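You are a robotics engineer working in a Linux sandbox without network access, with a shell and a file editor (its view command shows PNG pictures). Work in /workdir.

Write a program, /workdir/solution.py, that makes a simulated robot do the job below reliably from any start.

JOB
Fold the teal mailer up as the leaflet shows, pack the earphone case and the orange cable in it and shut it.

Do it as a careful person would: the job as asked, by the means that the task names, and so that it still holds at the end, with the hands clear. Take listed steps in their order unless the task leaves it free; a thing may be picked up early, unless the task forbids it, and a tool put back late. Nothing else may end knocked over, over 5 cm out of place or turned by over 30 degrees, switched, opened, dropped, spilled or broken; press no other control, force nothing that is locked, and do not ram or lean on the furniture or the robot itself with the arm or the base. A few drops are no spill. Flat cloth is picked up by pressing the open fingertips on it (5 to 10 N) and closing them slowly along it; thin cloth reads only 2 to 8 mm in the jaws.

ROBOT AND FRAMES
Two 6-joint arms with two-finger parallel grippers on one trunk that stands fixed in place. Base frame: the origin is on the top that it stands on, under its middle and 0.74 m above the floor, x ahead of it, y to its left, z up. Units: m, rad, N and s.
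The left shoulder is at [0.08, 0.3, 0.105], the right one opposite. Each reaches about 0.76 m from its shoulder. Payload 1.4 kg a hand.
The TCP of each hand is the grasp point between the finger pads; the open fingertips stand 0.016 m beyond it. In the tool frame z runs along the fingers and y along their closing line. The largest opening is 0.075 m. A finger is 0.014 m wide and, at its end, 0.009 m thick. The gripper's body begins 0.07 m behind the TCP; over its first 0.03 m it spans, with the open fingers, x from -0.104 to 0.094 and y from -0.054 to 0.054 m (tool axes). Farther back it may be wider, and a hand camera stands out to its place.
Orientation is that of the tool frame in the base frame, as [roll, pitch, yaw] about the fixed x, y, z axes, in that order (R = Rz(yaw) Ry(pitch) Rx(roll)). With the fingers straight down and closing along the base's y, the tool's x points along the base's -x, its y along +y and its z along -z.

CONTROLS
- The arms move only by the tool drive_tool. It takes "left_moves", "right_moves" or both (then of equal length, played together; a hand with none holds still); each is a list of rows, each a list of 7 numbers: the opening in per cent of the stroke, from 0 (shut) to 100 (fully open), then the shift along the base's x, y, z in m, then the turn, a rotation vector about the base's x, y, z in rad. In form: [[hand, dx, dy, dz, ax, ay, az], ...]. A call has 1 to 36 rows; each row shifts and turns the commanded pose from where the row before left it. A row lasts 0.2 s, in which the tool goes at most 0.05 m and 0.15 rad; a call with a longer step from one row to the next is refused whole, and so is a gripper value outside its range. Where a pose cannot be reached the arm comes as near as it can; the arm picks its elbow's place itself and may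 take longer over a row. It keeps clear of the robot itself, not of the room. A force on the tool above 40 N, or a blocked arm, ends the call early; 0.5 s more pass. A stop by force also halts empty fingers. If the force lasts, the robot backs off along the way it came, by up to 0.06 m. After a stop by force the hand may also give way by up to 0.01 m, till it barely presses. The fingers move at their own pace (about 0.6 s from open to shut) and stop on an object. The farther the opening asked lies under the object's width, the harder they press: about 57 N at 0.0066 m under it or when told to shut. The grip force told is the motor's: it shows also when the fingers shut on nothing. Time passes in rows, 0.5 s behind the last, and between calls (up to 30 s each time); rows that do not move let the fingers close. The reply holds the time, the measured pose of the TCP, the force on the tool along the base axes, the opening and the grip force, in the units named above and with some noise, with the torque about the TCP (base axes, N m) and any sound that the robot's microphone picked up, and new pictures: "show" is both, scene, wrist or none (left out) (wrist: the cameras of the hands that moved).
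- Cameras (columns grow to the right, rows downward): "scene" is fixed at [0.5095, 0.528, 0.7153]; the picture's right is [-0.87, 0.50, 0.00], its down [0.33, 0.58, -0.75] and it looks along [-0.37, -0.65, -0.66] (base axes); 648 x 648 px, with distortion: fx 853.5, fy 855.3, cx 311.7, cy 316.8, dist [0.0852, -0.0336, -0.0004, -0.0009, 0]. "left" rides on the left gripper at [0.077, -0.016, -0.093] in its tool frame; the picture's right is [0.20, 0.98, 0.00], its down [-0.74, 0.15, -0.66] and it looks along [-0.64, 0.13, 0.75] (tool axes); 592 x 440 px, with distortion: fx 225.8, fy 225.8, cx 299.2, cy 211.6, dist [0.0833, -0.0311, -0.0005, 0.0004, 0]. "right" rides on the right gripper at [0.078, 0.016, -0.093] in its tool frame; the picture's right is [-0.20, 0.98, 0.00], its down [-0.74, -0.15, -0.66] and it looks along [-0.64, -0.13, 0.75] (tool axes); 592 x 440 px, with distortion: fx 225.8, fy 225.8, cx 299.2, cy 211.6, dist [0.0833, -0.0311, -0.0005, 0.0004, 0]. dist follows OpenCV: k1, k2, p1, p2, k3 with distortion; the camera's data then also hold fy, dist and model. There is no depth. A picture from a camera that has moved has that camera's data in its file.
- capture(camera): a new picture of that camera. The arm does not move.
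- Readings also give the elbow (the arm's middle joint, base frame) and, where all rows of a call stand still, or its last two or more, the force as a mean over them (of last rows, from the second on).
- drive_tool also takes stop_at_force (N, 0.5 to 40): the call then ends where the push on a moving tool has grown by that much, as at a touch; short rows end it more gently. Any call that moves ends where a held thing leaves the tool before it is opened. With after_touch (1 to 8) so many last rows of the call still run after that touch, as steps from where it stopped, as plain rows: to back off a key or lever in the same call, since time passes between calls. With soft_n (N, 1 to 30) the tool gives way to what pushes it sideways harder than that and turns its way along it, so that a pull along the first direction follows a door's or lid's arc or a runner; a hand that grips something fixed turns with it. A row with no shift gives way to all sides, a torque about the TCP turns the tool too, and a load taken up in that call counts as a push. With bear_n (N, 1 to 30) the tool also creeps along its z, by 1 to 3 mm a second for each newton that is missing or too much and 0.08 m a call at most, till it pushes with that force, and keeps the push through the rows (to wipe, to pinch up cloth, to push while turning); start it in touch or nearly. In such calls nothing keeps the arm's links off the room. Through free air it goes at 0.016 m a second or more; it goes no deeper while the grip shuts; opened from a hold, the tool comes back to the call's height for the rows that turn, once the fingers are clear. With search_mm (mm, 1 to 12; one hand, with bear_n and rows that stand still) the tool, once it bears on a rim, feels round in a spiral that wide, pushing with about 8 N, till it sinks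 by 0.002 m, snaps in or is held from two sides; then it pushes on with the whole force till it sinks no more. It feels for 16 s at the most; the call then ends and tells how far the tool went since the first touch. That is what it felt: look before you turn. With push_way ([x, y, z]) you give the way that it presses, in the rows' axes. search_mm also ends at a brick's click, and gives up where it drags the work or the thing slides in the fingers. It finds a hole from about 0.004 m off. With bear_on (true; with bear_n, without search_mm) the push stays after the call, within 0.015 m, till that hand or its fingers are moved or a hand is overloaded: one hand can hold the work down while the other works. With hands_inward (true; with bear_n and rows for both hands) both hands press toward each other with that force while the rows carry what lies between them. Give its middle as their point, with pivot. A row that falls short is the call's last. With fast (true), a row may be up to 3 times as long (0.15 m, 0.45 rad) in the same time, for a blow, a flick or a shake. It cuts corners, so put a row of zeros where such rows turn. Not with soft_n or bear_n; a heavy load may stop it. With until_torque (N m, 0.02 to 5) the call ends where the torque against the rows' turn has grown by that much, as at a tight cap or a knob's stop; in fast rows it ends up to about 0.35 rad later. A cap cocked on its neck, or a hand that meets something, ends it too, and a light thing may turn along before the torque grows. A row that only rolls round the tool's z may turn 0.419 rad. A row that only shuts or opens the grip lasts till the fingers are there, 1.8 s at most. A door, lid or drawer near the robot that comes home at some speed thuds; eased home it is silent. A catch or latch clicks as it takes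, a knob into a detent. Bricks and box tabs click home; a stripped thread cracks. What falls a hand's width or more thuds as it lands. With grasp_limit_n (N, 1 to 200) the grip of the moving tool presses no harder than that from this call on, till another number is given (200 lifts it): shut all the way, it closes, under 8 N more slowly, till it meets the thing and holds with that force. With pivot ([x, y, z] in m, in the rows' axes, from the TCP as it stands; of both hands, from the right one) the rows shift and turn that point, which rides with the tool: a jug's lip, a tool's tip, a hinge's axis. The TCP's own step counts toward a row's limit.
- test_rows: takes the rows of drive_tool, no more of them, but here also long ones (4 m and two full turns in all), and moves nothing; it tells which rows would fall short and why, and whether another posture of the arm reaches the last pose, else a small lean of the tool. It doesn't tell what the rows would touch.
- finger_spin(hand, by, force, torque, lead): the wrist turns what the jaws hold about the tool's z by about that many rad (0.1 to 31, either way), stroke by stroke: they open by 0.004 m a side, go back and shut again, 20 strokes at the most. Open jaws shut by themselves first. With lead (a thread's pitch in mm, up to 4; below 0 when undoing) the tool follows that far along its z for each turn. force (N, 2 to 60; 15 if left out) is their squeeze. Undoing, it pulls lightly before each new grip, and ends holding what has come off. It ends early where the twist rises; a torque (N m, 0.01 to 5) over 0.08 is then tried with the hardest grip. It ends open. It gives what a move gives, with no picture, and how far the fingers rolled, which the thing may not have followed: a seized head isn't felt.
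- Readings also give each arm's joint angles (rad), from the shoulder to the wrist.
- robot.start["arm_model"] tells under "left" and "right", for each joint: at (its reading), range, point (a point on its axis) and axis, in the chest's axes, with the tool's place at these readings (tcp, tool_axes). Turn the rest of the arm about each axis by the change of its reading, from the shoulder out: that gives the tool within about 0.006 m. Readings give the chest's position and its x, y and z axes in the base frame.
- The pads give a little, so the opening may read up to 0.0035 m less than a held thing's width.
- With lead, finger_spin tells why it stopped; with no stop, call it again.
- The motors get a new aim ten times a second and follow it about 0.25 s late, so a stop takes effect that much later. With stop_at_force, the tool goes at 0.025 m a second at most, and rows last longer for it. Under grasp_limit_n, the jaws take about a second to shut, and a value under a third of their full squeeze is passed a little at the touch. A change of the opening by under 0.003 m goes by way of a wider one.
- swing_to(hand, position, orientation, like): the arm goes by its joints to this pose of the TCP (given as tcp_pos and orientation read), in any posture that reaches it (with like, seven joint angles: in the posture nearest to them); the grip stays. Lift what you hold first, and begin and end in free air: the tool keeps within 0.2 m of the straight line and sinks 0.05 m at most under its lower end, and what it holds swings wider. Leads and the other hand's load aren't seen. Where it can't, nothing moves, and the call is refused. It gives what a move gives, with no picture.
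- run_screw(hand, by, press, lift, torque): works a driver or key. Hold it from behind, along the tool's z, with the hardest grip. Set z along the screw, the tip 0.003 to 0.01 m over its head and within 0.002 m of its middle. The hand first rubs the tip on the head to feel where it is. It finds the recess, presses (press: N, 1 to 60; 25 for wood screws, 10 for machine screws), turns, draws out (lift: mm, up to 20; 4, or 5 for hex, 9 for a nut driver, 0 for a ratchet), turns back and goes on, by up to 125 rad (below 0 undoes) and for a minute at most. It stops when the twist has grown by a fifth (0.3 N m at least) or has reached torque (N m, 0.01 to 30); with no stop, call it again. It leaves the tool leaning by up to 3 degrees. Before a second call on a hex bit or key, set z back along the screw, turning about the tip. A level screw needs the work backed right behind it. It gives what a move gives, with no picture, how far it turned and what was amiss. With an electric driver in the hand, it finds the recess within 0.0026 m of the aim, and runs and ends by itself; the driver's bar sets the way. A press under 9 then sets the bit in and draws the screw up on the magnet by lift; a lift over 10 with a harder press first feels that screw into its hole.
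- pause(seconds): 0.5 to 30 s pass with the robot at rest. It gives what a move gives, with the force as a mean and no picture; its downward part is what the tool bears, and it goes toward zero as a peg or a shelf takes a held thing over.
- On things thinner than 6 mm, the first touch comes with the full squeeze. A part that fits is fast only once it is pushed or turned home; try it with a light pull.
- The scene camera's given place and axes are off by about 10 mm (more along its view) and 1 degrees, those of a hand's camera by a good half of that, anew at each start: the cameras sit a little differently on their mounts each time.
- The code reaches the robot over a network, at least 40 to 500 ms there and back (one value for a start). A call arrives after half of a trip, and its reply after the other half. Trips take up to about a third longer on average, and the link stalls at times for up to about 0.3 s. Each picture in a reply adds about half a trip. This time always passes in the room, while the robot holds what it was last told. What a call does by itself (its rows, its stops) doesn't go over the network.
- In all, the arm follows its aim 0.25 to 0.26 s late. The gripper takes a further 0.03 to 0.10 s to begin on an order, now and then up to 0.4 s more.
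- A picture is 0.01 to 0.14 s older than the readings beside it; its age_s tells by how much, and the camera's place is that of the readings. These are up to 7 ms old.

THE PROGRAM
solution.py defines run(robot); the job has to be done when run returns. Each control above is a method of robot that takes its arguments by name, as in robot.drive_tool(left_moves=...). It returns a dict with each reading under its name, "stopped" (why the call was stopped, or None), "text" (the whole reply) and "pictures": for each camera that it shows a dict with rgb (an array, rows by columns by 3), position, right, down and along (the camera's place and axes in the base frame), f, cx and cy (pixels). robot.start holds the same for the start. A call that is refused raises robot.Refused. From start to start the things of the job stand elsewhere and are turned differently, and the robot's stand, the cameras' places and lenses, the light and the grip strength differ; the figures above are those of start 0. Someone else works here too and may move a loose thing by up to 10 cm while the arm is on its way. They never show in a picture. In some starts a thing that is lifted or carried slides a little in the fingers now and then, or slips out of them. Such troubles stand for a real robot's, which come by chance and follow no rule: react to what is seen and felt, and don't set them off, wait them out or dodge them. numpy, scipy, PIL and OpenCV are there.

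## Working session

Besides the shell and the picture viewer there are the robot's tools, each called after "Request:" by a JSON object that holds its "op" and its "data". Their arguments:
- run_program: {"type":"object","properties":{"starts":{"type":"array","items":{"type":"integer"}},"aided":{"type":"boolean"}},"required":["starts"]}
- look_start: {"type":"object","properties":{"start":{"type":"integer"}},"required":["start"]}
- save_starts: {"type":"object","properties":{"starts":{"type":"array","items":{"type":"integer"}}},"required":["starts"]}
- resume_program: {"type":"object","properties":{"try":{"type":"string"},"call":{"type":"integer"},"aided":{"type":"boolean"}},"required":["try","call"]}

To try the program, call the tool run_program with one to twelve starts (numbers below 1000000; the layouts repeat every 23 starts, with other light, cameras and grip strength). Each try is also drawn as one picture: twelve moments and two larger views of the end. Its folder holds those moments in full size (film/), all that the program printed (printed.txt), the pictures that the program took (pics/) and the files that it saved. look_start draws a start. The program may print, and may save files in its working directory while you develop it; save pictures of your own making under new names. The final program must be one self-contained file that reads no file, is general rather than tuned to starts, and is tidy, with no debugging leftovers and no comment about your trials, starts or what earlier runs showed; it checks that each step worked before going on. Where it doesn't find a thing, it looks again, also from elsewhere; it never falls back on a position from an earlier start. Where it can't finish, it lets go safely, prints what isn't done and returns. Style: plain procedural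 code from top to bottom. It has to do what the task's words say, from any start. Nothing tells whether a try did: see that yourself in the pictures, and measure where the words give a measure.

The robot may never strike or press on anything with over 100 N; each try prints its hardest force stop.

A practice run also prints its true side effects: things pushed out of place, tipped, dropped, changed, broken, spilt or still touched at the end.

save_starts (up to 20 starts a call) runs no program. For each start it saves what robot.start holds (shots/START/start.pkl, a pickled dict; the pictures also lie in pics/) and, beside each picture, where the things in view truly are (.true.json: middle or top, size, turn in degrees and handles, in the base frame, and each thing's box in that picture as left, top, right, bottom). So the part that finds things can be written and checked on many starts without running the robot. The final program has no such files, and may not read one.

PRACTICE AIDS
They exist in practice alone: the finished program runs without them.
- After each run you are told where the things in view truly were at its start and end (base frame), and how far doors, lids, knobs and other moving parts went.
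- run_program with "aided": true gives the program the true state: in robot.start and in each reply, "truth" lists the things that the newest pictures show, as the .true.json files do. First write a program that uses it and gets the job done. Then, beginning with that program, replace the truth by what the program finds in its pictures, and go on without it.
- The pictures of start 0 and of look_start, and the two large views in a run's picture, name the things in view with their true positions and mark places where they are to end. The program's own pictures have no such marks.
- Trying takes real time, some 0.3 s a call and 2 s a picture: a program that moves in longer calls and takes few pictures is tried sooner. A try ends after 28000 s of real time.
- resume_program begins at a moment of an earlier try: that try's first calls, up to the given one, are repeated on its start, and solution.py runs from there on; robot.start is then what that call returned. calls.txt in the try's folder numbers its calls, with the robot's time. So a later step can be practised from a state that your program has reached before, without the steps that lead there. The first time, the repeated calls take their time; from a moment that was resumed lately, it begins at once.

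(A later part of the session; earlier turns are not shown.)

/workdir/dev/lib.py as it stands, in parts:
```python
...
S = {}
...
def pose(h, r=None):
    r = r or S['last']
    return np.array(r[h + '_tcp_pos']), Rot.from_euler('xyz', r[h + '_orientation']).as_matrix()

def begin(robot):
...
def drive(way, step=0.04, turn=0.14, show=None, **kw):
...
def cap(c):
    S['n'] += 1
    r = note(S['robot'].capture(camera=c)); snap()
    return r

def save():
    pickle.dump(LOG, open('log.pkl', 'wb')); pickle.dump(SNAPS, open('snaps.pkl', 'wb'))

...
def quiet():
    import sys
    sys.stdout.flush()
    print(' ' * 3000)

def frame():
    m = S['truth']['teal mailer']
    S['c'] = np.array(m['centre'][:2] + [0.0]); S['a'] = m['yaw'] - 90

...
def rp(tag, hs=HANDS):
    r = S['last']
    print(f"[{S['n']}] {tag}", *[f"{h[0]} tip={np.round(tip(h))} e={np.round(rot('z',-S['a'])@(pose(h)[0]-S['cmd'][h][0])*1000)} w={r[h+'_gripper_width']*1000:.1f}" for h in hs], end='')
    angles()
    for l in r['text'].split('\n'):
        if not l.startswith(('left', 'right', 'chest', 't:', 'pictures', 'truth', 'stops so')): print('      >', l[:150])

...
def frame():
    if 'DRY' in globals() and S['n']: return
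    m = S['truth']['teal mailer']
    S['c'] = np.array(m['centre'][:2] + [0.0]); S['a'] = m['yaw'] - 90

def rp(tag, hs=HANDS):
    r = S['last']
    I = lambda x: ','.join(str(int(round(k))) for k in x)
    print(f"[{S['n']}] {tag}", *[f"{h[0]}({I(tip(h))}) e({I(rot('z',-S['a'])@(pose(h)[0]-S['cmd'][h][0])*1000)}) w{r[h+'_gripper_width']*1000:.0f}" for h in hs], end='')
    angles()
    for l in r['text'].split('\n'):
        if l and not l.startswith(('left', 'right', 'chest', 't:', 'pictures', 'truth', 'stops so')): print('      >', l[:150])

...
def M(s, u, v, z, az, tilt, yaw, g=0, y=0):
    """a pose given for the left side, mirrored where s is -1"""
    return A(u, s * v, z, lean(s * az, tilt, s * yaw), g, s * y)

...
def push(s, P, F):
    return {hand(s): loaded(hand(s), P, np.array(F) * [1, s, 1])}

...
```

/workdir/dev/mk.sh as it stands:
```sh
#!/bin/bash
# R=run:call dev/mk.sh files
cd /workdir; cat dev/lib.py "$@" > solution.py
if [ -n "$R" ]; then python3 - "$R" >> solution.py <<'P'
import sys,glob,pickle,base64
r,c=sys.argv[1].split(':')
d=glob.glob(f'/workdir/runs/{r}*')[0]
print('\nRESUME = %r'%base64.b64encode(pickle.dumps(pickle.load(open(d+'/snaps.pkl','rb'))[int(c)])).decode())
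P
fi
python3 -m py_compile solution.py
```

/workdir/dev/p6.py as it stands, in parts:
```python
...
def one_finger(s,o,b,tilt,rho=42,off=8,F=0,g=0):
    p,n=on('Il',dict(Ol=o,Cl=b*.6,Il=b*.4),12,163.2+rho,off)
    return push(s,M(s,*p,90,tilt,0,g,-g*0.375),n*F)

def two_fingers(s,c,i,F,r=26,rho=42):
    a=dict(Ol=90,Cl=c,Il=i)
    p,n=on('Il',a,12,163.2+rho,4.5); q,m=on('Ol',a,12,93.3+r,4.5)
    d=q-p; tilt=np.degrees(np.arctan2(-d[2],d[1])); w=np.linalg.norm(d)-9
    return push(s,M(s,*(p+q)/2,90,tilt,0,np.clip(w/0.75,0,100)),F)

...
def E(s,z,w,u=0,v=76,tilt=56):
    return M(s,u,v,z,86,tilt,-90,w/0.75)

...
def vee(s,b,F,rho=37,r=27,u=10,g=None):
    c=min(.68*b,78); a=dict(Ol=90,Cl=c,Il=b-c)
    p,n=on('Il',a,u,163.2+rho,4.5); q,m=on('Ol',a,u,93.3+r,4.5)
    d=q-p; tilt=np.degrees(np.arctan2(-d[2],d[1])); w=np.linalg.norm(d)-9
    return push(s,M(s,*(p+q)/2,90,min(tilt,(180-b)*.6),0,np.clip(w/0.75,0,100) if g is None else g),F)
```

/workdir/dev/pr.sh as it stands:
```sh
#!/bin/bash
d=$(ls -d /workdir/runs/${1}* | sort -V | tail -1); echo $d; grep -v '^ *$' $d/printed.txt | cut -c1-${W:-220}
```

```bash
cd /workdir; dev/pr.sh
```

```text
/workdir/runs/041_start16
[70] roll l(-4,79,29) e(-12,-2,6) w37 r(0,-83,37) e(27,24,35) w12   [302, 5, 2] 103.0 0 B=91 Cl=67 EBl=89 EBr=91 EFl=89 EFr=81 F=82 Il=84 Ol=88 Wl=8 Wr=-8
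[71] roll l(-4,83,31) e(-15,1,14) w21 r(-1,-83,36) e(27,24,35) w12   [302, 5, 2] 103.0 0 B=91 Cl=68 EBl=90 EBr=91 EFl=89 EFr=80 F=82 Il=102 Ol=89 Wl=7 Wr=-10
[72] shut l(-5,84,32) e(-16,-3,17) w16 r(-1,-83,36) e(27,24,35) w12   [302, 4, 2] 103.0 0 B=91 Cl=68 EBl=90 EBr=90 EFl=90 EFr=80 F=82 Il=109 Ol=90 Wl=7 Wr=-10
[73] down14 l(-4,85,31) e(-16,-6,28) w16 r(-1,-83,36) e(27,24,35) w12   [302, 4, 2] 103.0 0 B=91 Cl=68 EBl=90 EBr=90 EFl=90 EFr=80 F=82 Il=109 Ol=90 Wl=7 Wr=-10
9.5 [-3.2, 4.8, 13.9]
[74] down20 l(-4,85,31) e(-16,-10,38) w16 r(-1,-83,36) e(27,24,35) w12   [302, 4, 2] 103.0 0 B=91 Cl=68 EBl=90 EBr=90 EFl=90 EFr=80 F=82 Il=109 Ol=90 Wl=7 Wr=-10
9.1 [-3.5, 5.6, 19.7]
[75] down26 l(-4,85,31) e(-15,-13,48) w16 r(-1,-83,36) e(27,24,35) w12   [302, 4, 2] 103.0 0 B=91 Cl=68 EBl=90 EBr=90 EFl=90 EFr=80 F=82 Il=109 Ol=90 Wl=7 Wr=-10
9.2 [-3.2, 4.4, 23.8]
[76] down30 l(-5,85,28) e(-15,-16,52) w16 r(0,-83,36) e(27,24,35) w12   [302, 4, 2] 103.0 0 B=91 Cl=69 EBl=90 EBr=90 EFl=90 EFr=80 F=82 Il=109 Ol=90 Wl=6 Wr=-10
9.1 [-0.5, 4.5, 28.3]
```

```bash
cd /workdir; cat > dev/m.py <<'E'

def run(robot):
    begin(robot); S['ang']=None; s=1; h='left'
    frame()
    def V(F,tilt=0,z=30): return push(s,M(s,-2,90,z,90,tilt,0,0),F)
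    def o(t): rp(t,[h]); print('    ',S['last']['left_grasp_force'],S['last']['left_wrist_force'],S['last']['left_wrist_torque'])
    drive([dict(V((0,0,-4)),n=4)],grasp_limit_n=40); o('hard')
    drive([{'right':E(-1,45,12)},{'right':E(-1,100,12),'step':0.02}]); o('up')
    drive([dict(V((0,0,-4)),n=4)],grasp_limit_n=16); o('medium')
    for D in (20,27,33):
        drive([V((0,0,-D))],step=0.006); o('down%d'%D)
    drive([dict(V((0,0,-33)),n=4)],grasp_limit_n=12); o('light')
    drive([dict(V((0,0,-25)),n=4)],grasp_limit_n=8); o('light')
    cap('scene')
    save(); quiet()
E
R=041:72 dev/mk.sh dev/p6.py dev/m.py; python3 dev/dry.py 16
```

```text
dry ok
```

Request:
{"op": "resume_program", "data": {"try": "041_start16", "call": 72, "aided": true}}

```text
start 16: the program ran to its end; ended at 210 s after 9 calls; force stops 0; side effects: parcel front is still touched; parcel right dust is still touched; parcel right side is still touched; parcel right inner is still touched; picture: runs/042_start16/film.png
truly, at the start (base frame, m): teal mailer middle [0.182, -0.076, 0.002], turned 77.0 degrees; earphone case middle [0.148, 0.215, 0.01], turned 98.0 degrees; teal mailer inside top [0.179, -0.075, 0.003], turned 77.0 degrees; orange cable middle [0.228, -0.438, 0.009], turned 178.0 degrees; yellow cloth middle [0.181, -0.615, 0.006]; teal mailer right inner wall middle [0.226, 0.113, 0.002], turned to 0.0 degrees (shut 90.0, open 0.0); blue towel middle [-0.093, -0.617, 0.01]; teal mailer right wall top middle [0.218, 0.08, 0.002], turned to 0.0 degrees (shut 90.0, open 0.0); teal mailer left inner wall middle [0.139, -0.265, 0.002], turned to 0.0 degrees (shut 90.0, open 0.0); teal mailer right front ear middle [0.292, 0.017, 0.002], turned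 to -0.0 degrees (shut 90.0, open 0.0); teal mailer right outer wall middle [0.21, 0.046, 0.002], turned to -0.0 degrees (shut 90.0, open 0.0); teal mailer left wall top middle [0.147, -0.232, 0.002], turned to 0.0 degrees (shut 90.0, open 0.0); teal mailer left front ear middle [0.241, -0.207, 0.002], turned to -0.0 degrees (shut 90.0, open 0.0); teal mailer left outer wall middle [0.155, -0.198, 0.002], turned to -0.0 degrees (shut 90.0, open 0.0); teal mailer right back ear middle [0.123, 0.056, 0.002], turned to 0.0 degrees (shut 90.0, open 0.0); teal mailer left back ear middle [0.072, -0.169, 0.002], turned to 0.0 degrees (shut 90.0, open 0.0)
truly, at the end (base frame, m): teal mailer middle [0.292, -0.013, 0.002], turned 109.0 degrees; earphone case middle [0.148, 0.215, 0.01], turned 98.0 degrees; teal mailer inside top [0.289, -0.014, 0.003], turned 109.0 degrees; orange cable middle [0.228, -0.438, 0.009], turned 178.0 degrees; teal mailer right inner wall middle [0.264, 0.067, 0.036], turned to 108.5 degrees (shut 90.0, open 0.0); teal mailer right outer wall middle [0.262, 0.075, 0.033], turned to 89.8 degrees (shut 90.0, open 0.0); teal mailer right wall top middle [0.263, 0.072, 0.066], turned to 68.2 degrees (shut 90.0, open 0.0); teal mailer right front ear middle [0.296, 0.084, 0.035], turned to 89.5 degrees (shut 90.0, open 0.0); teal mailer right back ear middle [0.234, 0.062, 0.031], turned to 89.5 degrees (shut 90.0, open 0.0); teal mailer left lid wing middle [0.277, -0.13, 0.12], turned to -2.1 degrees (shut 90.0, open 0.0); teal mailer left front ear middle [0.357, -0.088, 0.035], turned to 84.8 degrees (shut 90.0, open 0.0); teal mailer left back ear middle [0.294, -0.109, 0.031], turned to 86.9 degrees (shut 90.0, open 0.0); teal mailer lid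 middle [0.243, -0.03, 0.119], turned to 1.1 degrees (shut 90.0, open 0.0); teal mailer right lid wing middle [0.209, 0.069, 0.12], turned to 3.5 degrees (shut 90.0, open 0.0); teal mailer front wall middle [0.35, 0.007, 0.032], turned to 82.3 degrees (shut 90.0, open 0.0); teal mailer back wall middle [0.24, -0.031, 0.033], turned to 91.3 degrees (shut 90.0, open 0.0)
truly, parts that move: teal mailer right inner wall turns from 90 (shut) to 0 (open) degrees: 0 at the start, 0 to 111.3 on the way, 108.5 at the end; teal mailer right wall top turns from 90 (shut) to 0 (open) degrees: 0 at the start, 0 to 68.2 on the way, 68.2 at the end; teal mailer left inner wall turns from 90 (shut) to 0 (open) degrees: 0 at the start, 0 to 0 on the way, 0 at the end; teal mailer right front ear turns from 90 (shut) to 0 (open) degrees: -0 at the start, -0 to 91.5 on the way, 89.5 at the end; teal mailer right outer wall turns from 90 (shut) to 0 (open) degrees: -0 at the start, -0 to 90.3 on the way, 89.8 at the end; teal mailer left wall top turns from 90 (shut) to 0 (open) degrees: 0 at the start, 0 to 0.6 on the way, 0.6 at the end; teal mailer left front ear turns from 90 (shut) to 0 (open) degrees: -0 at the start, -0 to 84.8 on the way, 84.8 at the end; teal mailer left outer wall turns from 90 (shut) to 0 (open) degrees: -0 at the start, -0 to 1.6 on the way, 0.8 at the end
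```

```bash
cd /workdir; dev/pr.sh
```

```text
/workdir/runs/042_start16
[73] hard l(-9,93,36) e(-6,1,13) w12   [289, -1, 3] 110.0 1 B=91 Cl=68 EBr=92 EFl=90 EFr=79 F=83 Il=111 Ol=90 Or=2 Wl=6 Wr=-17
     34.4 [2.3, 6.1, 5.6] [-1.41, 0.19, -0.1]
[74] up l(-7,85,35) e(-5,-7,12) w12   [292, -9, 3] 109.0 1 B=91 Cl=67 EBr=87 EFl=90 EFr=85 F=82 Il=111 Ol=90 Wl=5 Wr=-2
     33.7 [0.5, 3.0, 5.5] [-0.76, 0.09, -0.16]
[75] medium l(-8,82,35) e(-6,-9,12) w13   [292, -12, 3] 109.0 2 B=91 Cl=67 EBr=87 EFl=90 EFr=85 F=82 Il=110 L=2 Ol=90 Wl=5 Wr=-2
     20.0 [-1.1, 2.9, 4.6] [-0.83, 0.12, -0.1]
[76] down20 l(-6,82,32) e(-6,-22,36) w13   [292, -13, 3] 109.0 1 B=91 Cl=68 EBr=87 EFl=90 EFr=85 F=82 Il=110 Ol=90 Wl=4 Wr=-2
     19.4 [2.5, 2.8, 19.4] [-1.0, 0.77, -0.09]
[77] down27 l(-5,82,31) e(-6,-27,46) w13   [292, -13, 2] 109.0 0 B=91 Cl=68 EBr=87 EFl=90 EFr=85 F=82 Il=110 Ol=90 Wl=4 Wr=-2
     18.5 [1.6, 3.6, 25.3] [-0.9, 0.73, -0.09]
[78] down33 l(-7,84,26) e(-7,-31,51) w12   [292, -13, 2] 109.0 0 B=91 Cl=68 EBr=87 EFl=90 EFr=85 F=82 Il=110 Ol=90 Wl=4 Wr=-2
     18.8 [2.3, 2.9, 29.3] [-0.96, 0.52, -0.07]
[79] light l(-7,84,26) e(-7,-31,51) w13   [292, -13, 2] 109.0 0 B=91 Cl=68 EBr=87 EFl=90 EFr=85 F=82 Il=109 Ol=90 Wl=4 Wr=-2
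     12.7 [2.0, 3.5, 29.6] [-1.02, 0.67, -0.09]
[80] light l(-7,83,30) e(-7,-25,42) w13   [292, -13, 2] 109.0 0 B=91 Cl=68 EBr=87 EFl=90 EFr=85 F=82 Il=108 Ol=90 Wl=4 Wr=-2
     8.0 [6.6, 1.5, 24.7] [-0.78, 1.03, -0.03]
```

```bash
cd /workdir; dev/pr.sh 033; sed -n '/^def run/,/^RESUME/p' runs/033*/solution.py | cut -c1-220 | grep -v RESUME; ls runs/033*
```

```text
/workdir/runs/033_start16
[24] off l(-1,170,89) e(-1,0,-1) w0 r(75,-43,92) e(0,2,-3) w75   [341, 29, 2] 89.0 0 B=62 EFl=-5 EFr=-5 F=76 Wr=37
[25] pinch r(55,-45,20) e(-2,0,-2) w2   [336, 24, 2] 93.0 0 B=60 EFl=-5 EFr=-5 F=88
[26] ready l(-100,131,20) e(0,-1,-2) w0   [336, 24, 2] 93.0 0 B=60 EFl=-5 EFr=-5 F=88
[27] ear l(-37,96,38) e(-3,2,-4) w0   [339, 25, 3] 93.0 0 B=62 EBl=82 EFl=-5 EFr=-5 F=89
[28] ear l(-47,67,23) e(6,-1,6) w0   [338, 24, 2] 93.0 0 B=60 EBl=136 EFl=-5 EFr=-5 F=89
[29] ear l(-46,65,18) e(21,2,11) w0   [338, 24, 2] 93.0 0 B=60 EBl=141 EFl=-5 EFr=-5 F=88
[30] out l(-16,139,46) e(-1,-1,1) w0   [338, 24, 2] 93.0 0 B=57 EBl=74 EFl=-5 EFr=-5 F=88
[31] ready l(89,127,25) e(0,-3,3) w0   [338, 24, 2] 93.0 0 B=57 EBl=74 EFl=-5 EFr=-5 F=88
[32] ear l(26,105,24) e(7,17,-7) w0   [331, 22, 2] 94.0 0 B=57 EBl=74 EFl=91 EFr=-5 F=88
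[33] ear l(38,65,31) e(-15,13,-9) w0   [342, 20, 2] 92.0 0 B=56 EBl=74 EFl=162 EFr=-5 F=88
[34] ear l(53,57,29) e(-25,10,-12) w0   [354, 20, 2] 90.0 0 B=56 EBl=74 EFl=172 EFr=-5 F=90
[35] out l(18,129,82) e(-2,-1,-3) w0   [350, 23, 2] 91.0 0 B=57 EBl=74 EFl=90 EFr=-5 F=89
[38] pinch l(58,44,20) e(0,-1,-2) w2   [342, 27, 2] 87.0 0 B=56 EBl=74 EFl=86 EFr=-5 F=88
[39] ready r(89,-128,24) e(1,2,2) w0   [342, 27, 2] 87.0 0 B=56 EBl=74 EFl=86 EFr=-5 F=88
[40] ear r(31,-110,25) e(10,-23,-9) w0   [330, 30, 2] 85.0 0 B=56 EBl=74 EFl=86 EFr=94 F=87
[41] ear r(41,-60,34) e(-12,-10,-9) w0   [342, 30, 2] 88.0 0 B=56 EBl=74 EFl=86 EFr=164 F=88
[42] ear r(56,-56,33) e(-21,-10,-9) w0   [353, 30, 2] 90.0 0 B=56 EBl=74 EFl=86 EFr=172 F=89
[43] out r(19,-129,81) e(-1,2,-4) w0   [351, 28, 2] 89.0 0 B=56 EBl=74 EFl=86 EFr=92 F=89 Wr=37
[44] ready r(-100,-132,23) e(0,0,1) w0   [350, 28, 2] 89.0 0 B=56 EBl=74 EFl=86 EFr=92 F=89 Wr=37
[45] ear r(-35,-99,41) e(-2,-4,0) w0   [354, 31, 2] 88.0 0 B=69 EBl=74 EBr=73 EFl=86 EFr=92 F=91 Wr=37
[46] ear r(-54,-70,21) e(1,0,7) w0   [353, 31, 2] 88.0 0 B=38 EBr=156 EFl=86 EFr=92 F=91 Wr=37
[47] ear r(-64,-67,7) e(6,0,5) w0   [352, 32, 2] 87.0 0 B=5 EBr=172 EFl=86 EFr=92 F=91 Wr=37
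[48] out r(-17,-140,45) e(-2,0,0) w0   [351, 30, 2] 87.0 0 EBl=74 EBr=90 EFl=86 EFr=92 F=90 Wr=37
[49] lifted l(57,45,70) e(-1,0,-7) w2 r(12,-246,17) e(0,-1,3) w0   [346, 29, 28] 87.0 25 B=27 EBl=74 EBr=90 EFl=86 EFr=92 F=64
[50] under l(58,46,73) e(0,1,-4) w2 r(11,-206,13) e(-1,-3,-2) w0   [328, 29, 30] 87.0 27 B=28 EBl=74 EBr=89 EFl=86 EFr=92 F=62 Or=2
[51] down l(58,47,17) e(18,-21,29) w2 r(11,-206,13) e(-1,-3,-2) w0   [323, 28, 2] 88.0 0 B=8 Cr=6 EBl=74 EBr=89 EFl=86 EFr=92 F=89 Ir=5 Or=11
[52] raise l(58,47,17) e(18,-21,29) w2 r(13,-125,96) e(2,-2,-3) w0   [322, 28, 2] 88.0 0 B=8 Cr=7 EBl=74 EBr=89 EFl=86 EFr=92 F=89 Ir=6 Or=70
[53] raise l(58,47,17) e(18,-21,29) w2 r(11,-94,93) e(0,-2,5) w0   [322, 28, 2] 88.0 0 B=8 Cr=6 EBl=74 EBr=89 EFl=86 EFr=92 F=89 Ir=5 Or=89
      o70 b88 mid [12. 99. 66.] tilt 46 w 49 F [ 0.  -1.2 -2.9]
[54] open l(58,47,17) e(18,-21,29) w2 r(13,-97,70) e(3,4,12) w49   [322, 28, 2] 88.0 0 B=8 Cr=17 EBl=74 EBr=90 EFl=86 EFr=92 F=89 Ir=13 Or=90
      o82 b110 mid [12. 82. 54.] tilt 28 w 43 F [ 0.  -2.7 -3.2]
[55] roll l(58,47,17) e(18,-21,29) w2 r(13,-79,54) e(0,-2,4) w44   [322, 28, 2] 88.0 0 B=8 Cr=75 EBl=74 EBr=90 EFl=86 EFr=92 F=89 Ir=10 Or=90
      o89 b135 mid [12. 78. 41.] tilt 10 w 35 F [ 0.  -4.  -3.1]
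[56] roll l(58,47,17) e(18,-21,29) w2 r(12,-80,47) e(-4,-20,8) w35   [322, 28, 2] 88.0 0 B=8 Cr=100 EBl=74 EBr=90 EFl=86 EFr=92 F=89 Ir=12 Or=90
      o90 b160 mid [12. 84. 32.] tilt -1 w 22 F [ 0.  -6.3 -1.8]
[57] roll l(58,47,17) e(18,-21,29) w2 r(13,-86,45) e(-7,-38,11) w24   [323, 28, 2] 88.0 0 B=8 Cr=100 EBl=74 EBr=90 EFl=86 EFr=92 F=89 Ir=40 Or=90
      o90 b180 mid [12. 90. 26.] tilt -0 w 10 F [ 0.  -9.7 -0. ]
[58] roll l(58,48,17) e(18,-21,29) w2 r(13,-88,45) e(-10,-54,7) w15   [322, 28, 2] 88.0 0 B=8 Cr=98 EBl=74 EBr=90 EFl=86 EFr=92 F=89 Ir=62 Or=90
def run(robot):
    begin(robot)
    H=lambda z:M(1,-14,-15,z,100,30,-85)
    S['ang']=dict(B=63,F=76,Wr=36)
    drive([{'left':H(4),'step':0.015},{'left':H(30)},{'left':M(1,0,60,80,92,30,-80)},{'left':M(1,0,170,90,90,40,-40),'right':G(-1,95,100,75)}]); rp('off'); frame()
    pinch_front(-1); S['ang']=dict(B=63,F=86,Wr=36)
    back_ear(1); S['ang']['EBl']=80; front_ear(1); S['ang']['EFl']=80
    unpinch(-1); drive([{'right':G(-1,95,0,60,130)}])
    pinch_front(1)
    front_ear(-1); S['ang']['EFr']=80; back_ear(-1); S['ang']['EBr']=80
    under_chain(-1); side_wall(-1)
    cap('scene')
    save(); quiet()

calls.txt
film
film.png
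log.pkl
pics
printed.txt
snaps.pkl
solution.py
```

```bash
cd /workdir; cat > dev/m.py <<'E'

def run(robot):
    begin(robot); S['ang']=None; s=-1; h='right'
    frame()
    def V(F,tilt=0,z=35): return push(s,M(s,10,90,z,90,tilt,0,0),F)
    def o(t): rp(t,[h]); print('    ',S['last'][h+'_grasp_force'],S['last'][h+'_wrist_force'],S['last'][h+'_wrist_torque'])
    drive([dict(V((0,-2,-4),3,42),n=4)],grasp_limit_n=20); o('20')
    drive([dict(V((0,0,-4),3,42),n=4)],grasp_limit_n=57); o('hard')
    drive([dict(V((0,0,-4)),n=4)],grasp_limit_n=16); o('medium')
    for D in (20,30):
        drive([V((0,0,-D))],step=0.006); o('down%d'%D)
    drive([V((0,0,-2))],step=0.01)
    drive([dict(push(s,M(s,10,85,35,90,0,0,50),(0,0,0)),n=4)]); o('open')
    cap('scene')
    save(); quiet()
E
R=033:58 dev/mk.sh dev/p6.py dev/m.py; python3 dev/dry.py 16
```

```text
dry ok
```

Request:
{"op": "resume_program", "data": {"try": "033_start16", "call": 58, "aided": true}}

```text
start 16: the program ran to its end; ended at 148 s after 8 calls; force stops 0; side effects: parcel front is still touched; parcel flap is still touched; parcel left inner is still touched; picture: runs/043_start16/film.png
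truly, at the start (base frame, m): teal mailer middle [0.182, -0.076, 0.002], turned 77.0 degrees; earphone case middle [0.148, 0.215, 0.01], turned 98.0 degrees; teal mailer inside top [0.179, -0.075, 0.003], turned 77.0 degrees; orange cable middle [0.228, -0.438, 0.009], turned 178.0 degrees; yellow cloth middle [0.181, -0.615, 0.006]; teal mailer right inner wall middle [0.226, 0.113, 0.002], turned to 0.0 degrees (shut 90.0, open 0.0); blue towel middle [-0.093, -0.617, 0.01]; teal mailer right wall top middle [0.218, 0.08, 0.002], turned to 0.0 degrees (shut 90.0, open 0.0); teal mailer left inner wall middle [0.139, -0.265, 0.002], turned to 0.0 degrees (shut 90.0, open 0.0); teal mailer right front ear middle [0.292, 0.017, 0.002], turned to -0.0 degrees (shut 90.0, open 0.0); teal mailer right outer wall middle [0.21, 0.046, 0.002], turned to -0.0 degrees (shut 90.0, open 0.0); teal mailer left wall top middle [0.147, -0.232, 0.002], turned to 0.0 degrees (shut 90.0, open 0.0); teal mailer left front ear middle [0.241, -0.207, 0.002], turned to -0.0 degrees (shut 90.0, open 0.0); teal mailer left outer wall middle [0.155, -0.198, 0.002], turned to -0.0 degrees (shut 90.0, open 0.0); teal mailer right back ear middle [0.123, 0.056, 0.002], turned to 0.0 degrees (shut 90.0, open 0.0); teal mailer left back ear middle [0.072, -0.169, 0.002], turned to 0.0 degrees (shut 90.0, open 0.0)
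truly, at the end (base frame, m): teal mailer middle [0.325, 0.029, 0.002], turned 87.0 degrees; earphone case middle [0.148, 0.215, 0.01], turned 98.0 degrees; teal mailer inside top [0.321, 0.029, 0.003], turned 87.0 degrees; orange cable middle [0.228, -0.438, 0.009], turned 178.0 degrees; teal mailer left wall top middle [0.321, -0.064, 0.065], turned to 83.7 degrees (shut 90.0, open 0.0); teal mailer left inner wall middle [0.322, -0.039, 0.044], turned to 53.4 degrees (shut 90.0, open 0.0); teal mailer left outer wall middle [0.321, -0.066, 0.033], turned to 87.2 degrees (shut 90.0, open 0.0); teal mailer right front ear middle [0.361, 0.117, 0.032], turned to 89.7 degrees (shut 90.0, open 0.0); teal mailer front wall middle [0.382, 0.026, 0.033], turned to 89.5 degrees (shut 90.0, open 0.0); teal mailer left back ear middle [0.238, -0.057, 0.031], turned to 89.7 degrees (shut 90.0, open 0.0); teal mailer right outer wall middle [0.332, 0.153, 0.002], turned to 0.3 degrees (shut 90.0, open 0.0); teal mailer right wall top middle [0.333, 0.188, 0.002], turned to 0.1 degrees (shut 90.0, open 0.0); teal mailer back wall middle [0.238, 0.033, 0.006], turned to 8.6 degrees (shut 90.0, open 0.0); teal mailer right back ear middle [0.247, 0.123, 0.031], turned to 88.3 degrees (shut 90.0, open 0.0); teal mailer right inner wall middle [0.335, 0.222, 0.002], turned to 0.1 degrees (shut 90.0, open 0.0); teal mailer left lid wing middle [0.148, -0.063, 0.031], turned to 36.6 degrees (shut 90.0, open 0.0)
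truly, parts that move: teal mailer right inner wall turns from 90 (shut) to 0 (open) degrees: 0 at the start, 0 to 0.1 on the way, 0.1 at the end; teal mailer right wall top turns from 90 (shut) to 0 (open) degrees: 0 at the start, 0 to 0.1 on the way, 0.1 at the end; teal mailer left inner wall turns from 90 (shut) to 0 (open) degrees: 0 at the start, 0 to 67.4 on the way, 53.4 at the end; teal mailer right front ear turns from 90 (shut) to 0 (open) degrees: -0 at the start, -16.6 to 172 on the way, 89.7 at the end; teal mailer right outer wall turns from 90 (shut) to 0 (open) degrees: -0 at the start, -0 to 0.9 on the way, 0.3 at the end; teal mailer left wall top turns from 90 (shut) to 0 (open) degrees: 0 at the start, 0 to 100.4 on the way, 83.7 at the end; teal mailer left front ear turns from 90 (shut) to 0 (open) degrees: -0 at the start, -16.6 to 172 on the way, 89.3 at the end; teal mailer left outer wall turns from 90 (shut) to 0 (open) degrees: -0 at the start, -0 to 90.5 on the way, 87.2 at the end
```

```bash
cd /workdir; dev/pr.sh
```

```text
/workdir/runs/043_start16
[59] 20 r(14,-90,45) e(1,-8,10) w15   [325, 28, 2] 87.0 0 B=9 Cr=99 EBl=88 EBr=90 EFl=90 EFr=90 F=90 Ir=61 Or=90
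     17.3 [-4.7, -3.4, 2.5] [-0.1, -0.01, -0.2]
[60] hard r(16,-92,45) e(5,1,12) w13   [325, 29, 2] 87.0 0 B=9 Cr=95 EBl=88 EBr=90 EFl=90 EFr=90 F=90 Ir=67 Or=89
     57.8 [0.2, 0.1, 5.7] [0.01, -0.11, -0.32]
[61] medium r(15,-91,45) e(4,0,19) w14   [325, 29, 2] 87.0 0 B=9 Cr=95 EBl=88 EBr=90 EFl=90 EFr=90 F=90 Ir=67 Or=89
     19.3 [-0.3, -2.7, 7.7] [0.25, 0.04, -0.17]
[62] down20 r(15,-92,44) e(3,9,52) w14   [325, 29, 2] 87.0 0 B=9 Cr=95 EBl=88 EBr=90 EFl=90 EFr=90 F=90 Ir=67 Or=89
     19.1 [1.0, -2.2, 24.9] [0.14, 0.05, -0.23]
[63] down30 r(13,-93,39) e(3,15,68) w14   [325, 29, 2] 87.0 0 B=9 Cr=95 EBl=88 EBr=90 EFl=90 EFr=90 F=90 Ir=67 Or=89
     18.7 [-1.0, -2.7, 31.6] [0.29, -0.08, -0.22]
[65] open r(11,-83,38) e(0,1,2) w37   [325, 29, 2] 87.0 0 B=9 Cr=84 EBl=88 EBr=90 EFl=90 EFr=89 F=90 Ir=53 Or=87
     0.6 [-1.6, 0.0, 0.7] [0.05, 0.01, 0.02]
```

```bash
cd /workdir; cat > dev/m.py <<'E'

def run(robot):
    begin(robot); S['ang']=None; s=1; h='left'
    frame(); P=(S['last']['left_tcp_pos'],)
    p,R=pose(h); P=(p,R,0)
    def o(t): rp(t,[h]); print('    ',S['last'][h+'_grasp_force'],S['last'][h+'_wrist_force'],S['last'][h+'_wrist_torque'])
    drive([dict(push(s,P,(0,0,-5)),n=4)],grasp_limit_n=16); o('medium')
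    for D in (20,27,33):
        drive([push(s,P,(0,0,-D))],step=0.006); o('down%d'%D)
    drive([dict(push(s,P,(0,0,-33)),n=4)],grasp_limit_n=11); o('light')
    drive([dict(push(s,P,(0,0,-30)),n=4)],grasp_limit_n=8); o('light')
    cap('scene')
    save(); quiet()
E
R=039:73 dev/mk.sh dev/p6.py dev/m.py; python3 dev/dry.py 16
```

```text
dry ok
```

Request:
{"op": "resume_program", "data": {"try": "039_start16", "call": 73, "aided": true}}

```text
start 16: the program ran to its end; ended at 208 s after 7 calls; force stops 0; side effects: parcel left front ear is still touched; parcel lid is still touched; parcel right dust is still touched; parcel left dust is still touched; parcel left back ear is still touched; parcel right side is still touched; picture: runs/044_start16/film.png
truly, at the start (base frame, m): teal mailer middle [0.182, -0.076, 0.002], turned 77.0 degrees; earphone case middle [0.148, 0.215, 0.01], turned 98.0 degrees; teal mailer inside top [0.179, -0.075, 0.003], turned 77.0 degrees; orange cable middle [0.228, -0.438, 0.009], turned 178.0 degrees; yellow cloth middle [0.181, -0.615, 0.006]; teal mailer right inner wall middle [0.226, 0.113, 0.002], turned to 0.0 degrees (shut 90.0, open 0.0); blue towel middle [-0.093, -0.617, 0.01]; teal mailer right wall top middle [0.218, 0.08, 0.002], turned to 0.0 degrees (shut 90.0, open 0.0); teal mailer left inner wall middle [0.139, -0.265, 0.002], turned to 0.0 degrees (shut 90.0, open 0.0); teal mailer right front ear middle [0.292, 0.017, 0.002], turned to -0.0 degrees (shut 90.0, open 0.0); teal mailer right outer wall middle [0.21, 0.046, 0.002], turned to -0.0 degrees (shut 90.0, open 0.0); teal mailer left wall top middle [0.147, -0.232, 0.002], turned to 0.0 degrees (shut 90.0, open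 0.0); teal mailer left front ear middle [0.241, -0.207, 0.002], turned to -0.0 degrees (shut 90.0, open 0.0); teal mailer left outer wall middle [0.155, -0.198, 0.002], turned to -0.0 degrees (shut 90.0, open 0.0); teal mailer right back ear middle [0.123, 0.056, 0.002], turned to 0.0 degrees (shut 90.0, open 0.0); teal mailer left back ear middle [0.072, -0.169, 0.002], turned to 0.0 degrees (shut 90.0, open 0.0)
truly, at the end (base frame, m): teal mailer middle [0.303, 0.003, 0.002], turned 101.0 degrees; earphone case middle [0.148, 0.215, 0.01], turned 98.0 degrees; teal mailer inside top [0.299, 0.002, 0.003], turned 101.0 degrees; orange cable middle [0.228, -0.438, 0.009], turned 178.0 degrees; teal mailer right wall top middle [0.286, 0.092, 0.066], turned to 67.0 degrees (shut 90.0, open 0.0); teal mailer right inner wall middle [0.287, 0.088, 0.036], turned to 111.2 degrees (shut 90.0, open 0.0); teal mailer right outer wall middle [0.285, 0.095, 0.033], turned to 90.0 degrees (shut 90.0, open 0.0); teal mailer right front ear middle [0.319, 0.098, 0.033], turned to 89.6 degrees (shut 90.0, open 0.0); teal mailer left front ear middle [0.355, -0.084, 0.033], turned to 76.6 degrees (shut 90.0, open 0.0); teal mailer left back ear middle [0.29, -0.094, 0.031], turned to 82.0 degrees (shut 90.0, open 0.0); teal mailer left outer wall middle [0.326, -0.12, 0.002], turned to 0.8 degrees (shut 90.0, open 0.0); teal mailer left lid wing middle [0.268, -0.11, 0.12], turned to -9.2 degrees (shut 90.0, open 0.0); teal mailer left wall top middle [0.333, -0.154, 0.002], turned to 0.6 degrees (shut 90.0, open 0.0); teal mailer right lid wing middle [0.231, 0.097, 0.12], turned to -2.9 degrees (shut 90.0, open 0.0); teal mailer front wall middle [0.361, 0.014, 0.033],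 turned to 85.8 degrees (shut 90.0, open 0.0); teal mailer back wall middle [0.248, -0.007, 0.033], turned to 91.2 degrees (shut 90.0, open 0.0)
truly, parts that move: teal mailer right inner wall turns from 90 (shut) to 0 (open) degrees: 0 at the start, 0 to 115.6 on the way, 111.2 at the end; teal mailer right wall top turns from 90 (shut) to 0 (open) degrees: 0 at the start, 0 to 67 on the way, 67 at the end; teal mailer left inner wall turns from 90 (shut) to 0 (open) degrees: 0 at the start, 0 to 0 on the way, 0 at the end; teal mailer right front ear turns from 90 (shut) to 0 (open) degrees: -0 at the start, -0 to 89.7 on the way, 89.6 at the end; teal mailer right outer wall turns from 90 (shut) to 0 (open) degrees: -0 at the start, -0 to 90.1 on the way, 90 at the end; teal mailer left wall top turns from 90 (shut) to 0 (open) degrees: 0 at the start, 0 to 0.6 on the way, 0.6 at the end; teal mailer left front ear turns from 90 (shut) to 0 (open) degrees: -0 at the start, -0 to 76.8 on the way, 76.6 at the end; teal mailer left outer wall turns from 90 (shut) to 0 (open) degrees: -0 at the start, -0 to 0.8 on the way, 0.8 at the end
```

```bash
cd /workdir; dev/pr.sh
```

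```text
/workdir/runs/044_start16
[74] medium l(14,96,37) e(-3,-2,10) w10   [303, 3, 2] 101.0 0 B=91 Cl=63 EBr=82 EFl=90 EFr=77 F=86 Il=115 Ol=90 Wl=-4 Wr=-8
     18.4 [-1.0, 1.2, 5.2] [-0.18, 0.33, 0.04]
[75] down20 l(14,96,35) e(-8,-11,37) w10   [303, 3, 2] 101.0 0 B=91 Cl=63 EBr=82 EFl=90 EFr=77 F=86 Il=116 Ol=90 Wl=-3 Wr=-8
     18.7 [2.3, -0.1, 22.3] [-0.19, 0.25, 0.01]
[76] down27 l(14,97,35) e(-9,-15,50) w10   [303, 3, 2] 101.0 0 B=91 Cl=63 EBr=82 EFl=90 EFr=77 F=86 Il=116 Ol=90 Wl=-3 Wr=-8
     18.3 [-2.8, 1.6, 24.1] [-0.21, 0.23, 0.11]
[77] down33 l(12,98,31) e(-13,-18,56) w10   [303, 3, 2] 101.0 0 B=91 Cl=63 EBr=82 EFl=90 EFr=77 F=86 Il=116 Ol=90 Wl=-3 Wr=-8
     18.3 [-0.9, 1.0, 30.3] [-0.32, 0.32, 0.04]
[78] light l(12,98,30) e(-12,-18,55) w11   [303, 3, 2] 101.0 0 B=91 Cl=66 EBr=82 EFl=90 EFr=77 F=86 Il=113 Ol=90 Wl=-3 Wr=-8
     12.9 [-0.1, 0.7, 29.5] [-0.36, 0.5, 0.05]
[79] light l(12,97,32) e(-12,-17,52) w11   [303, 3, 2] 101.0 0 B=91 Cl=67 EBr=82 EFl=90 EFr=77 F=86 Il=111 Ol=90 Wl=-3 Wr=-9
     8.0 [0.5, 1.6, 27.3] [-0.4, 0.45, 0.04]
```

```bash
cd /workdir; cat > dev/m.py <<'E'

def run(robot):
    begin(robot); S['ang']=None; s=-1; h='right'
    frame()
    def o(t): rp(t,[h]); print('    ',S['last'][h+'_grasp_force'],S['last'][h+'_wrist_force'],S['last'][h+'_wrist_torque'])
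    drive([dict(one_finger(s,75,10,60,F=1.5,g=100),n=4),one_finger(s,90,14,60,F=2,g=100)],step=0.012); o('open')
    drive([dict(two_fingers(s,40,15,(0,-3,-3)),n=4)],step=0.012); o('curl')
    drive([dict(two_fingers(s,55,20,(0,-1,-6)),n=4)],step=0.012); o('V')
    drive([vee(s,b,(0,-2,-5),u=0) for b in (95,103,111,119,127,135)]); o('roll')
    drive([vee(s,b,(0,-2,-5),u=0) for b in (142,149,156,163)]); o('roll')
    drive([vee(s,170,(0,-1,-4),u=0),dict(vee(s,180,(0,0,-4),g=0,u=0),n=4)],grasp_limit_n=14); o('shut')
    for D in (18,26,33):
        drive([vee(s,180,(0,0,-D),g=0,u=0)],step=0.006); o('down%d'%D)
    drive([dict(vee(s,180,(0,0,-30),g=0,u=0),n=4)],grasp_limit_n=9); o('light')
    drive([dict(vee(s,180,(0,0,-30),g=0,u=0),n=4)],grasp_limit_n=30); o('hard')
    cap('scene')
    save(); quiet()
E
R=033:53 dev/mk.sh dev/p6.py dev/m.py; python3 dev/dry.py 16
```

```text
dry ok
```

Request:
{"op": "resume_program", "data": {"try": "033_start16", "call": 53, "aided": true}}

```text
start 16: the program ran to its end; ended at 147 s after 12 calls; force stops 0; side effects: parcel front is still touched; parcel flap is still touched; parcel left side is still touched; parcel left inner is still touched; picture: runs/045_start16/film.png
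truly, at the start (base frame, m): teal mailer middle [0.182, -0.076, 0.002], turned 77.0 degrees; earphone case middle [0.148, 0.215, 0.01], turned 98.0 degrees; teal mailer inside top [0.179, -0.075, 0.003], turned 77.0 degrees; orange cable middle [0.228, -0.438, 0.009], turned 178.0 degrees; yellow cloth middle [0.181, -0.615, 0.006]; teal mailer right inner wall middle [0.226, 0.113, 0.002], turned to 0.0 degrees (shut 90.0, open 0.0); blue towel middle [-0.093, -0.617, 0.01]; teal mailer right wall top middle [0.218, 0.08, 0.002], turned to 0.0 degrees (shut 90.0, open 0.0); teal mailer left inner wall middle [0.139, -0.265, 0.002], turned to 0.0 degrees (shut 90.0, open 0.0); teal mailer right front ear middle [0.292, 0.017, 0.002], turned to -0.0 degrees (shut 90.0, open 0.0); teal mailer right outer wall middle [0.21, 0.046, 0.002], turned to -0.0 degrees (shut 90.0, open 0.0); teal mailer left wall top middle [0.147, -0.232, 0.002], turned to 0.0 degrees (shut 90.0, open 0.0); teal mailer left front ear middle [0.241, -0.207, 0.002], turned to -0.0 degrees (shut 90.0, open 0.0); teal mailer left outer wall middle [0.155, -0.198, 0.002], turned to -0.0 degrees (shut 90.0, open 0.0); teal mailer right back ear middle [0.123, 0.056, 0.002], turned to 0.0 degrees (shut 90.0, open 0.0); teal mailer left back ear middle [0.072, -0.169, 0.002], turned to 0.0 degrees (shut 90.0, open 0.0)
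truly, at the end (base frame, m): teal mailer middle [0.325, 0.028, 0.002], turned 87.0 degrees; earphone case middle [0.148, 0.215, 0.01], turned 98.0 degrees; teal mailer inside top [0.321, 0.028, 0.003], turned 87.0 degrees; orange cable middle [0.228, -0.438, 0.009], turned 178.0 degrees; teal mailer left inner wall middle [0.322, -0.048, 0.034], turned to 60.4 degrees (shut 90.0, open 0.0); teal mailer left outer wall middle [0.321, -0.065, 0.033], turned to 89.8 degrees (shut 90.0, open 0.0); teal mailer left wall top middle [0.321, -0.062, 0.064], turned to 99.3 degrees (shut 90.0, open 0.0); teal mailer right front ear middle [0.361, 0.116, 0.032], turned to 89.7 degrees (shut 90.0, open 0.0); teal mailer front wall middle [0.382, 0.025, 0.033], turned to 89.5 degrees (shut 90.0, open 0.0); teal mailer left back ear middle [0.238, -0.058, 0.031], turned to 89.7 degrees (shut 90.0, open 0.0); teal mailer right outer wall middle [0.332, 0.153, 0.002], turned to 0.3 degrees (shut 90.0, open 0.0); teal mailer back wall middle [0.238, 0.032, 0.006], turned to 8.6 degrees (shut 90.0, open 0.0); teal mailer right back ear middle [0.247, 0.123, 0.031], turned to 88.3 degrees (shut 90.0, open 0.0); teal mailer right inner wall middle [0.335, 0.222, 0.002], turned to 0.1 degrees (shut 90.0, open 0.0); teal mailer left lid wing middle [0.148, -0.064, 0.031], turned to 36.6 degrees (shut 90.0, open 0.0); teal mailer lid middle [0.152, 0.037, 0.017], turned to -2.5 degrees (shut 90.0, open 0.0)
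truly, parts that move: teal mailer right inner wall turns from 90 (shut) to 0 (open) degrees: 0 at the start, 0 to 0.1 on the way, 0.1 at the end; teal mailer right wall top turns from 90 (shut) to 0 (open) degrees: 0 at the start, 0 to 0.1 on the way, 0.1 at the end; teal mailer left inner wall turns from 90 (shut) to 0 (open) degrees: 0 at the start, 0 to 60.4 on the way, 60.4 at the end; teal mailer right front ear turns from 90 (shut) to 0 (open) degrees: -0 at the start, -16.6 to 172 on the way, 89.7 at the end; teal mailer right outer wall turns from 90 (shut) to 0 (open) degrees: -0 at the start, -0 to 0.9 on the way, 0.3 at the end; teal mailer left wall top turns from 90 (shut) to 0 (open) degrees: 0 at the start, 0 to 100.2 on the way, 99.3 at the end; teal mailer left front ear turns from 90 (shut) to 0 (open) degrees: -0 at the start, -16.6 to 172 on the way, 89.5 at the end; teal mailer left outer wall turns from 90 (shut) to 0 (open) degrees: -0 at the start, -0 to 90.4 on the way, 89.8 at the end
```

```bash
cd /workdir; dev/pr.sh
```

```text
/workdir/runs/045_start16
[54] open r(13,-111,82) e(2,-3,0) w75   [325, 28, 2] 87.0 0 B=9 Cr=4 EBl=88 EBr=90 EFl=90 EFr=91 F=90 Ir=4 Or=86
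     0.0 [3.9, -0.8, -0.1] [0.06, 0.05, 0.02]
[55] curl r(13,-77,66) e(3,1,11) w74   [325, 28, 2] 87.0 0 B=9 Cr=24 EBl=88 EBr=90 EFl=90 EFr=91 F=90 Ir=14 Or=90
     0.7 [1.1, -0.9, 5.2] [0.06, 0.08, -0.02]
[56] V r(11,-76,48) e(2,7,14) w68   [325, 28, 2] 87.0 0 B=9 Cr=57 EBl=88 EBr=90 EFl=90 EFr=91 F=90 Ir=12 Or=90
     1.5 [-1.8, 0.0, 2.2] [0.14, 0.01, 0.0]
[57] roll r(2,-79,35) e(2,-2,8) w36   [325, 28, 2] 87.0 0 B=9 Cr=100 EBl=88 EBr=90 EFl=90 EFr=91 F=90 Ir=28 Or=90
     1.6 [-0.7, -3.1, 3.4] [0.09, -0.08, -0.01]
[58] roll r(2,-87,31) e(0,-8,9) w21   [325, 28, 2] 87.0 0 B=9 Cr=100 EBl=88 EBr=90 EFl=90 EFr=90 F=90 Ir=59 Or=90
     5.2 [-1.7, -4.2, 4.4] [0.14, -0.03, -0.07]
[59] shut r(3,-89,32) e(2,3,12) w20   [325, 28, 2] 87.0 0 B=9 Cr=100 EBl=88 EBr=90 EFl=90 EFr=90 F=90 Ir=59 Or=90
     12.7 [-0.4, -2.4, 4.9] [0.24, 0.04, -0.16]
[60] down18 r(3,-89,31) e(2,11,40) w20   [325, 28, 2] 87.0 0 B=9 Cr=100 EBl=88 EBr=90 EFl=90 EFr=90 F=90 Ir=59 Or=90
     12.1 [0.5, -0.5, 19.6] [0.29, 0.01, -0.13]
[61] down26 r(2,-89,30) e(2,17,55) w20   [325, 28, 2] 87.0 0 B=9 Cr=100 EBl=88 EBr=90 EFl=90 EFr=90 F=90 Ir=59 Or=90
     13.0 [-0.4, -2.5, 25.4] [0.21, 0.0, -0.17]
[62] down33 r(0,-91,24) e(1,20,64) w20   [325, 28, 2] 87.0 0 B=9 Cr=100 EBl=88 EBr=90 EFl=90 EFr=90 F=90 Ir=59 Or=90
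     14.7 [-1.4, -1.8, 28.6] [0.31, -0.06, -0.16]
[63] light r(1,-89,24) e(2,19,57) w22   [325, 28, 2] 87.0 0 B=9 Cr=100 EBl=88 EBr=90 EFl=90 EFr=90 F=90 Ir=59 Or=90
     12.9 [0.8, 0.3, 26.6] [0.11, -0.01, -0.24]
[64] hard r(1,-89,23) e(2,19,57) w22   [325, 28, 2] 87.0 0 B=9 Cr=99 EBl=88 EBr=90 EFl=90 EFr=90 F=90 Ir=60 Or=90
     25.7 [0.2, -1.4, 26.8] [0.5, -0.02, -0.2]
```

```bash
cd /workdir; cat > dev/m.py <<'E'

def run(robot):
    begin(robot); S['ang']=None; s=-1; h='right'
    frame()
    def o(t): rp(t,[h]); print('    ',S['last'][h+'_grasp_force'],S['last'][h+'_wrist_force'],S['last'][h+'_wrist_torque'])
    def V(t,z,g,F): return push(s,M(s,0,97-g*.375-4.5+(65-z)*np.tan(np.radians(-t))*(t<0),z,90,t,0,g),F)
    drive([dict(V(0,22,42,(0,-1,-3)),n=3),dict(V(-10,18,48,(0,-1,-3)),n=3)]); o('deep')
    drive([V(-10,18,g,(0,-1,-4)) for g in (42,37,32,27)]); o('close')
    drive([dict(V(-10,18,24,(0,-1,-5)),n=1),dict({h:V(-10,18,24,(0,-1,-5))[h][:2]+(0,)},n=4)],grasp_limit_n=10); o('shut')
    for D in (16,24,30):
        drive([{h:V(-10,18,24,(0,-1,-D))[h][:2]+(0,)}],step=0.006); o('down%d'%D)
    drive([dict(V(-5,18,24,(0,0,-3)),n=4),dict(V(0,18,45,(0,0,0)),n=4)],grasp_limit_n=200); o('open')
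    cap('scene')
    save(); quiet()
E
R=045:58 dev/mk.sh dev/p6.py dev/m.py; python3 dev/dry.py 16
```

```text
dry ok
```

Request:
{"op": "resume_program", "data": {"try": "045_start16", "call": 58, "aided": true}}

```text
start 16: the program ran to its end; ended at 150 s after 8 calls; force stops 0; side effects: parcel front is still touched; parcel flap is still touched; parcel left side is still touched; picture: runs/046_start16/film.png
truly, at the start (base frame, m): teal mailer middle [0.182, -0.076, 0.002], turned 77.0 degrees; earphone case middle [0.148, 0.215, 0.01], turned 98.0 degrees; teal mailer inside top [0.179, -0.075, 0.003], turned 77.0 degrees; orange cable middle [0.228, -0.438, 0.009], turned 178.0 degrees; yellow cloth middle [0.181, -0.615, 0.006]; teal mailer right inner wall middle [0.226, 0.113, 0.002], turned to 0.0 degrees (shut 90.0, open 0.0); blue towel middle [-0.093, -0.617, 0.01]; teal mailer right wall top middle [0.218, 0.08, 0.002], turned to 0.0 degrees (shut 90.0, open 0.0); teal mailer left inner wall middle [0.139, -0.265, 0.002], turned to 0.0 degrees (shut 90.0, open 0.0); teal mailer right front ear middle [0.292, 0.017, 0.002], turned to -0.0 degrees (shut 90.0, open 0.0); teal mailer right outer wall middle [0.21, 0.046, 0.002], turned to -0.0 degrees (shut 90.0, open 0.0); teal mailer left wall top middle [0.147, -0.232, 0.002], turned to 0.0 degrees (shut 90.0, open 0.0); teal mailer left front ear middle [0.241, -0.207, 0.002], turned to -0.0 degrees (shut 90.0, open 0.0); teal mailer left outer wall middle [0.155, -0.198, 0.002], turned to -0.0 degrees (shut 90.0, open 0.0); teal mailer right back ear middle [0.123, 0.056, 0.002], turned to 0.0 degrees (shut 90.0, open 0.0); teal mailer left back ear middle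 [0.072, -0.169, 0.002], turned to 0.0 degrees (shut 90.0, open 0.0)
truly, at the end (base frame, m): teal mailer middle [0.326, 0.029, 0.002], turned 87.0 degrees; earphone case middle [0.148, 0.215, 0.01], turned 98.0 degrees; teal mailer inside top [0.322, 0.03, 0.003], turned 87.0 degrees; orange cable middle [0.228, -0.438, 0.009], turned 178.0 degrees; teal mailer left inner wall middle [0.321, -0.056, 0.036], turned to 107.4 degrees (shut 90.0, open 0.0); teal mailer left outer wall middle [0.321, -0.064, 0.033], turned to 89.7 degrees (shut 90.0, open 0.0); teal mailer left wall top middle [0.321, -0.061, 0.066], turned to 69.7 degrees (shut 90.0, open 0.0); teal mailer left front ear middle [0.353, -0.062, 0.032], turned to 89.5 degrees (shut 90.0, open 0.0); teal mailer right front ear middle [0.362, 0.118, 0.032], turned to 89.7 degrees (shut 90.0, open 0.0); teal mailer front wall middle [0.382, 0.027, 0.033], turned to 89.5 degrees (shut 90.0, open 0.0); teal mailer left back ear middle [0.239, -0.056, 0.031], turned to 89.7 degrees (shut 90.0, open 0.0); teal mailer right outer wall middle [0.332, 0.154, 0.002], turned to 0.3 degrees (shut 90.0, open 0.0); teal mailer back wall middle [0.238, 0.034, 0.006], turned to 8.5 degrees (shut 90.0, open 0.0); teal mailer right back ear middle [0.248, 0.124, 0.031], turned to 88.3 degrees (shut 90.0, open 0.0); teal mailer right inner wall middle [0.335, 0.223, 0.002], turned to 0.1 degrees (shut 90.0, open 0.0); teal mailer left lid wing middle [0.149, -0.063, 0.031], turned to 36.6 degrees (shut 90.0, open 0.0)
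truly, parts that move: teal mailer right inner wall turns from 90 (shut) to 0 (open) degrees: 0 at the start, 0 to 0.1 on the way, 0.1 at the end; teal mailer right wall top turns from 90 (shut) to 0 (open) degrees: 0 at the start, 0 to 0.1 on the way, 0.1 at the end; teal mailer left inner wall turns from 90 (shut) to 0 (open) degrees: 0 at the start, 0 to 111.7 on the way, 107.4 at the end; teal mailer right front ear turns from 90 (shut) to 0 (open) degrees: -0 at the start, -0 to 89.7 on the way, 89.7 at the end; teal mailer right outer wall turns from 90 (shut) to 0 (open) degrees: -0 at the start, -0 to 0.3 on the way, 0.3 at the end; teal mailer left wall top turns from 90 (shut) to 0 (open) degrees: 0 at the start, 0 to 100.3 on the way, 69.7 at the end; teal mailer left front ear turns from 90 (shut) to 0 (open) degrees: -0 at the start, -0 to 91.5 on the way, 89.5 at the end; teal mailer left outer wall turns from 90 (shut) to 0 (open) degrees: -0 at the start, -0 to 90.5 on the way, 89.7 at the end
```

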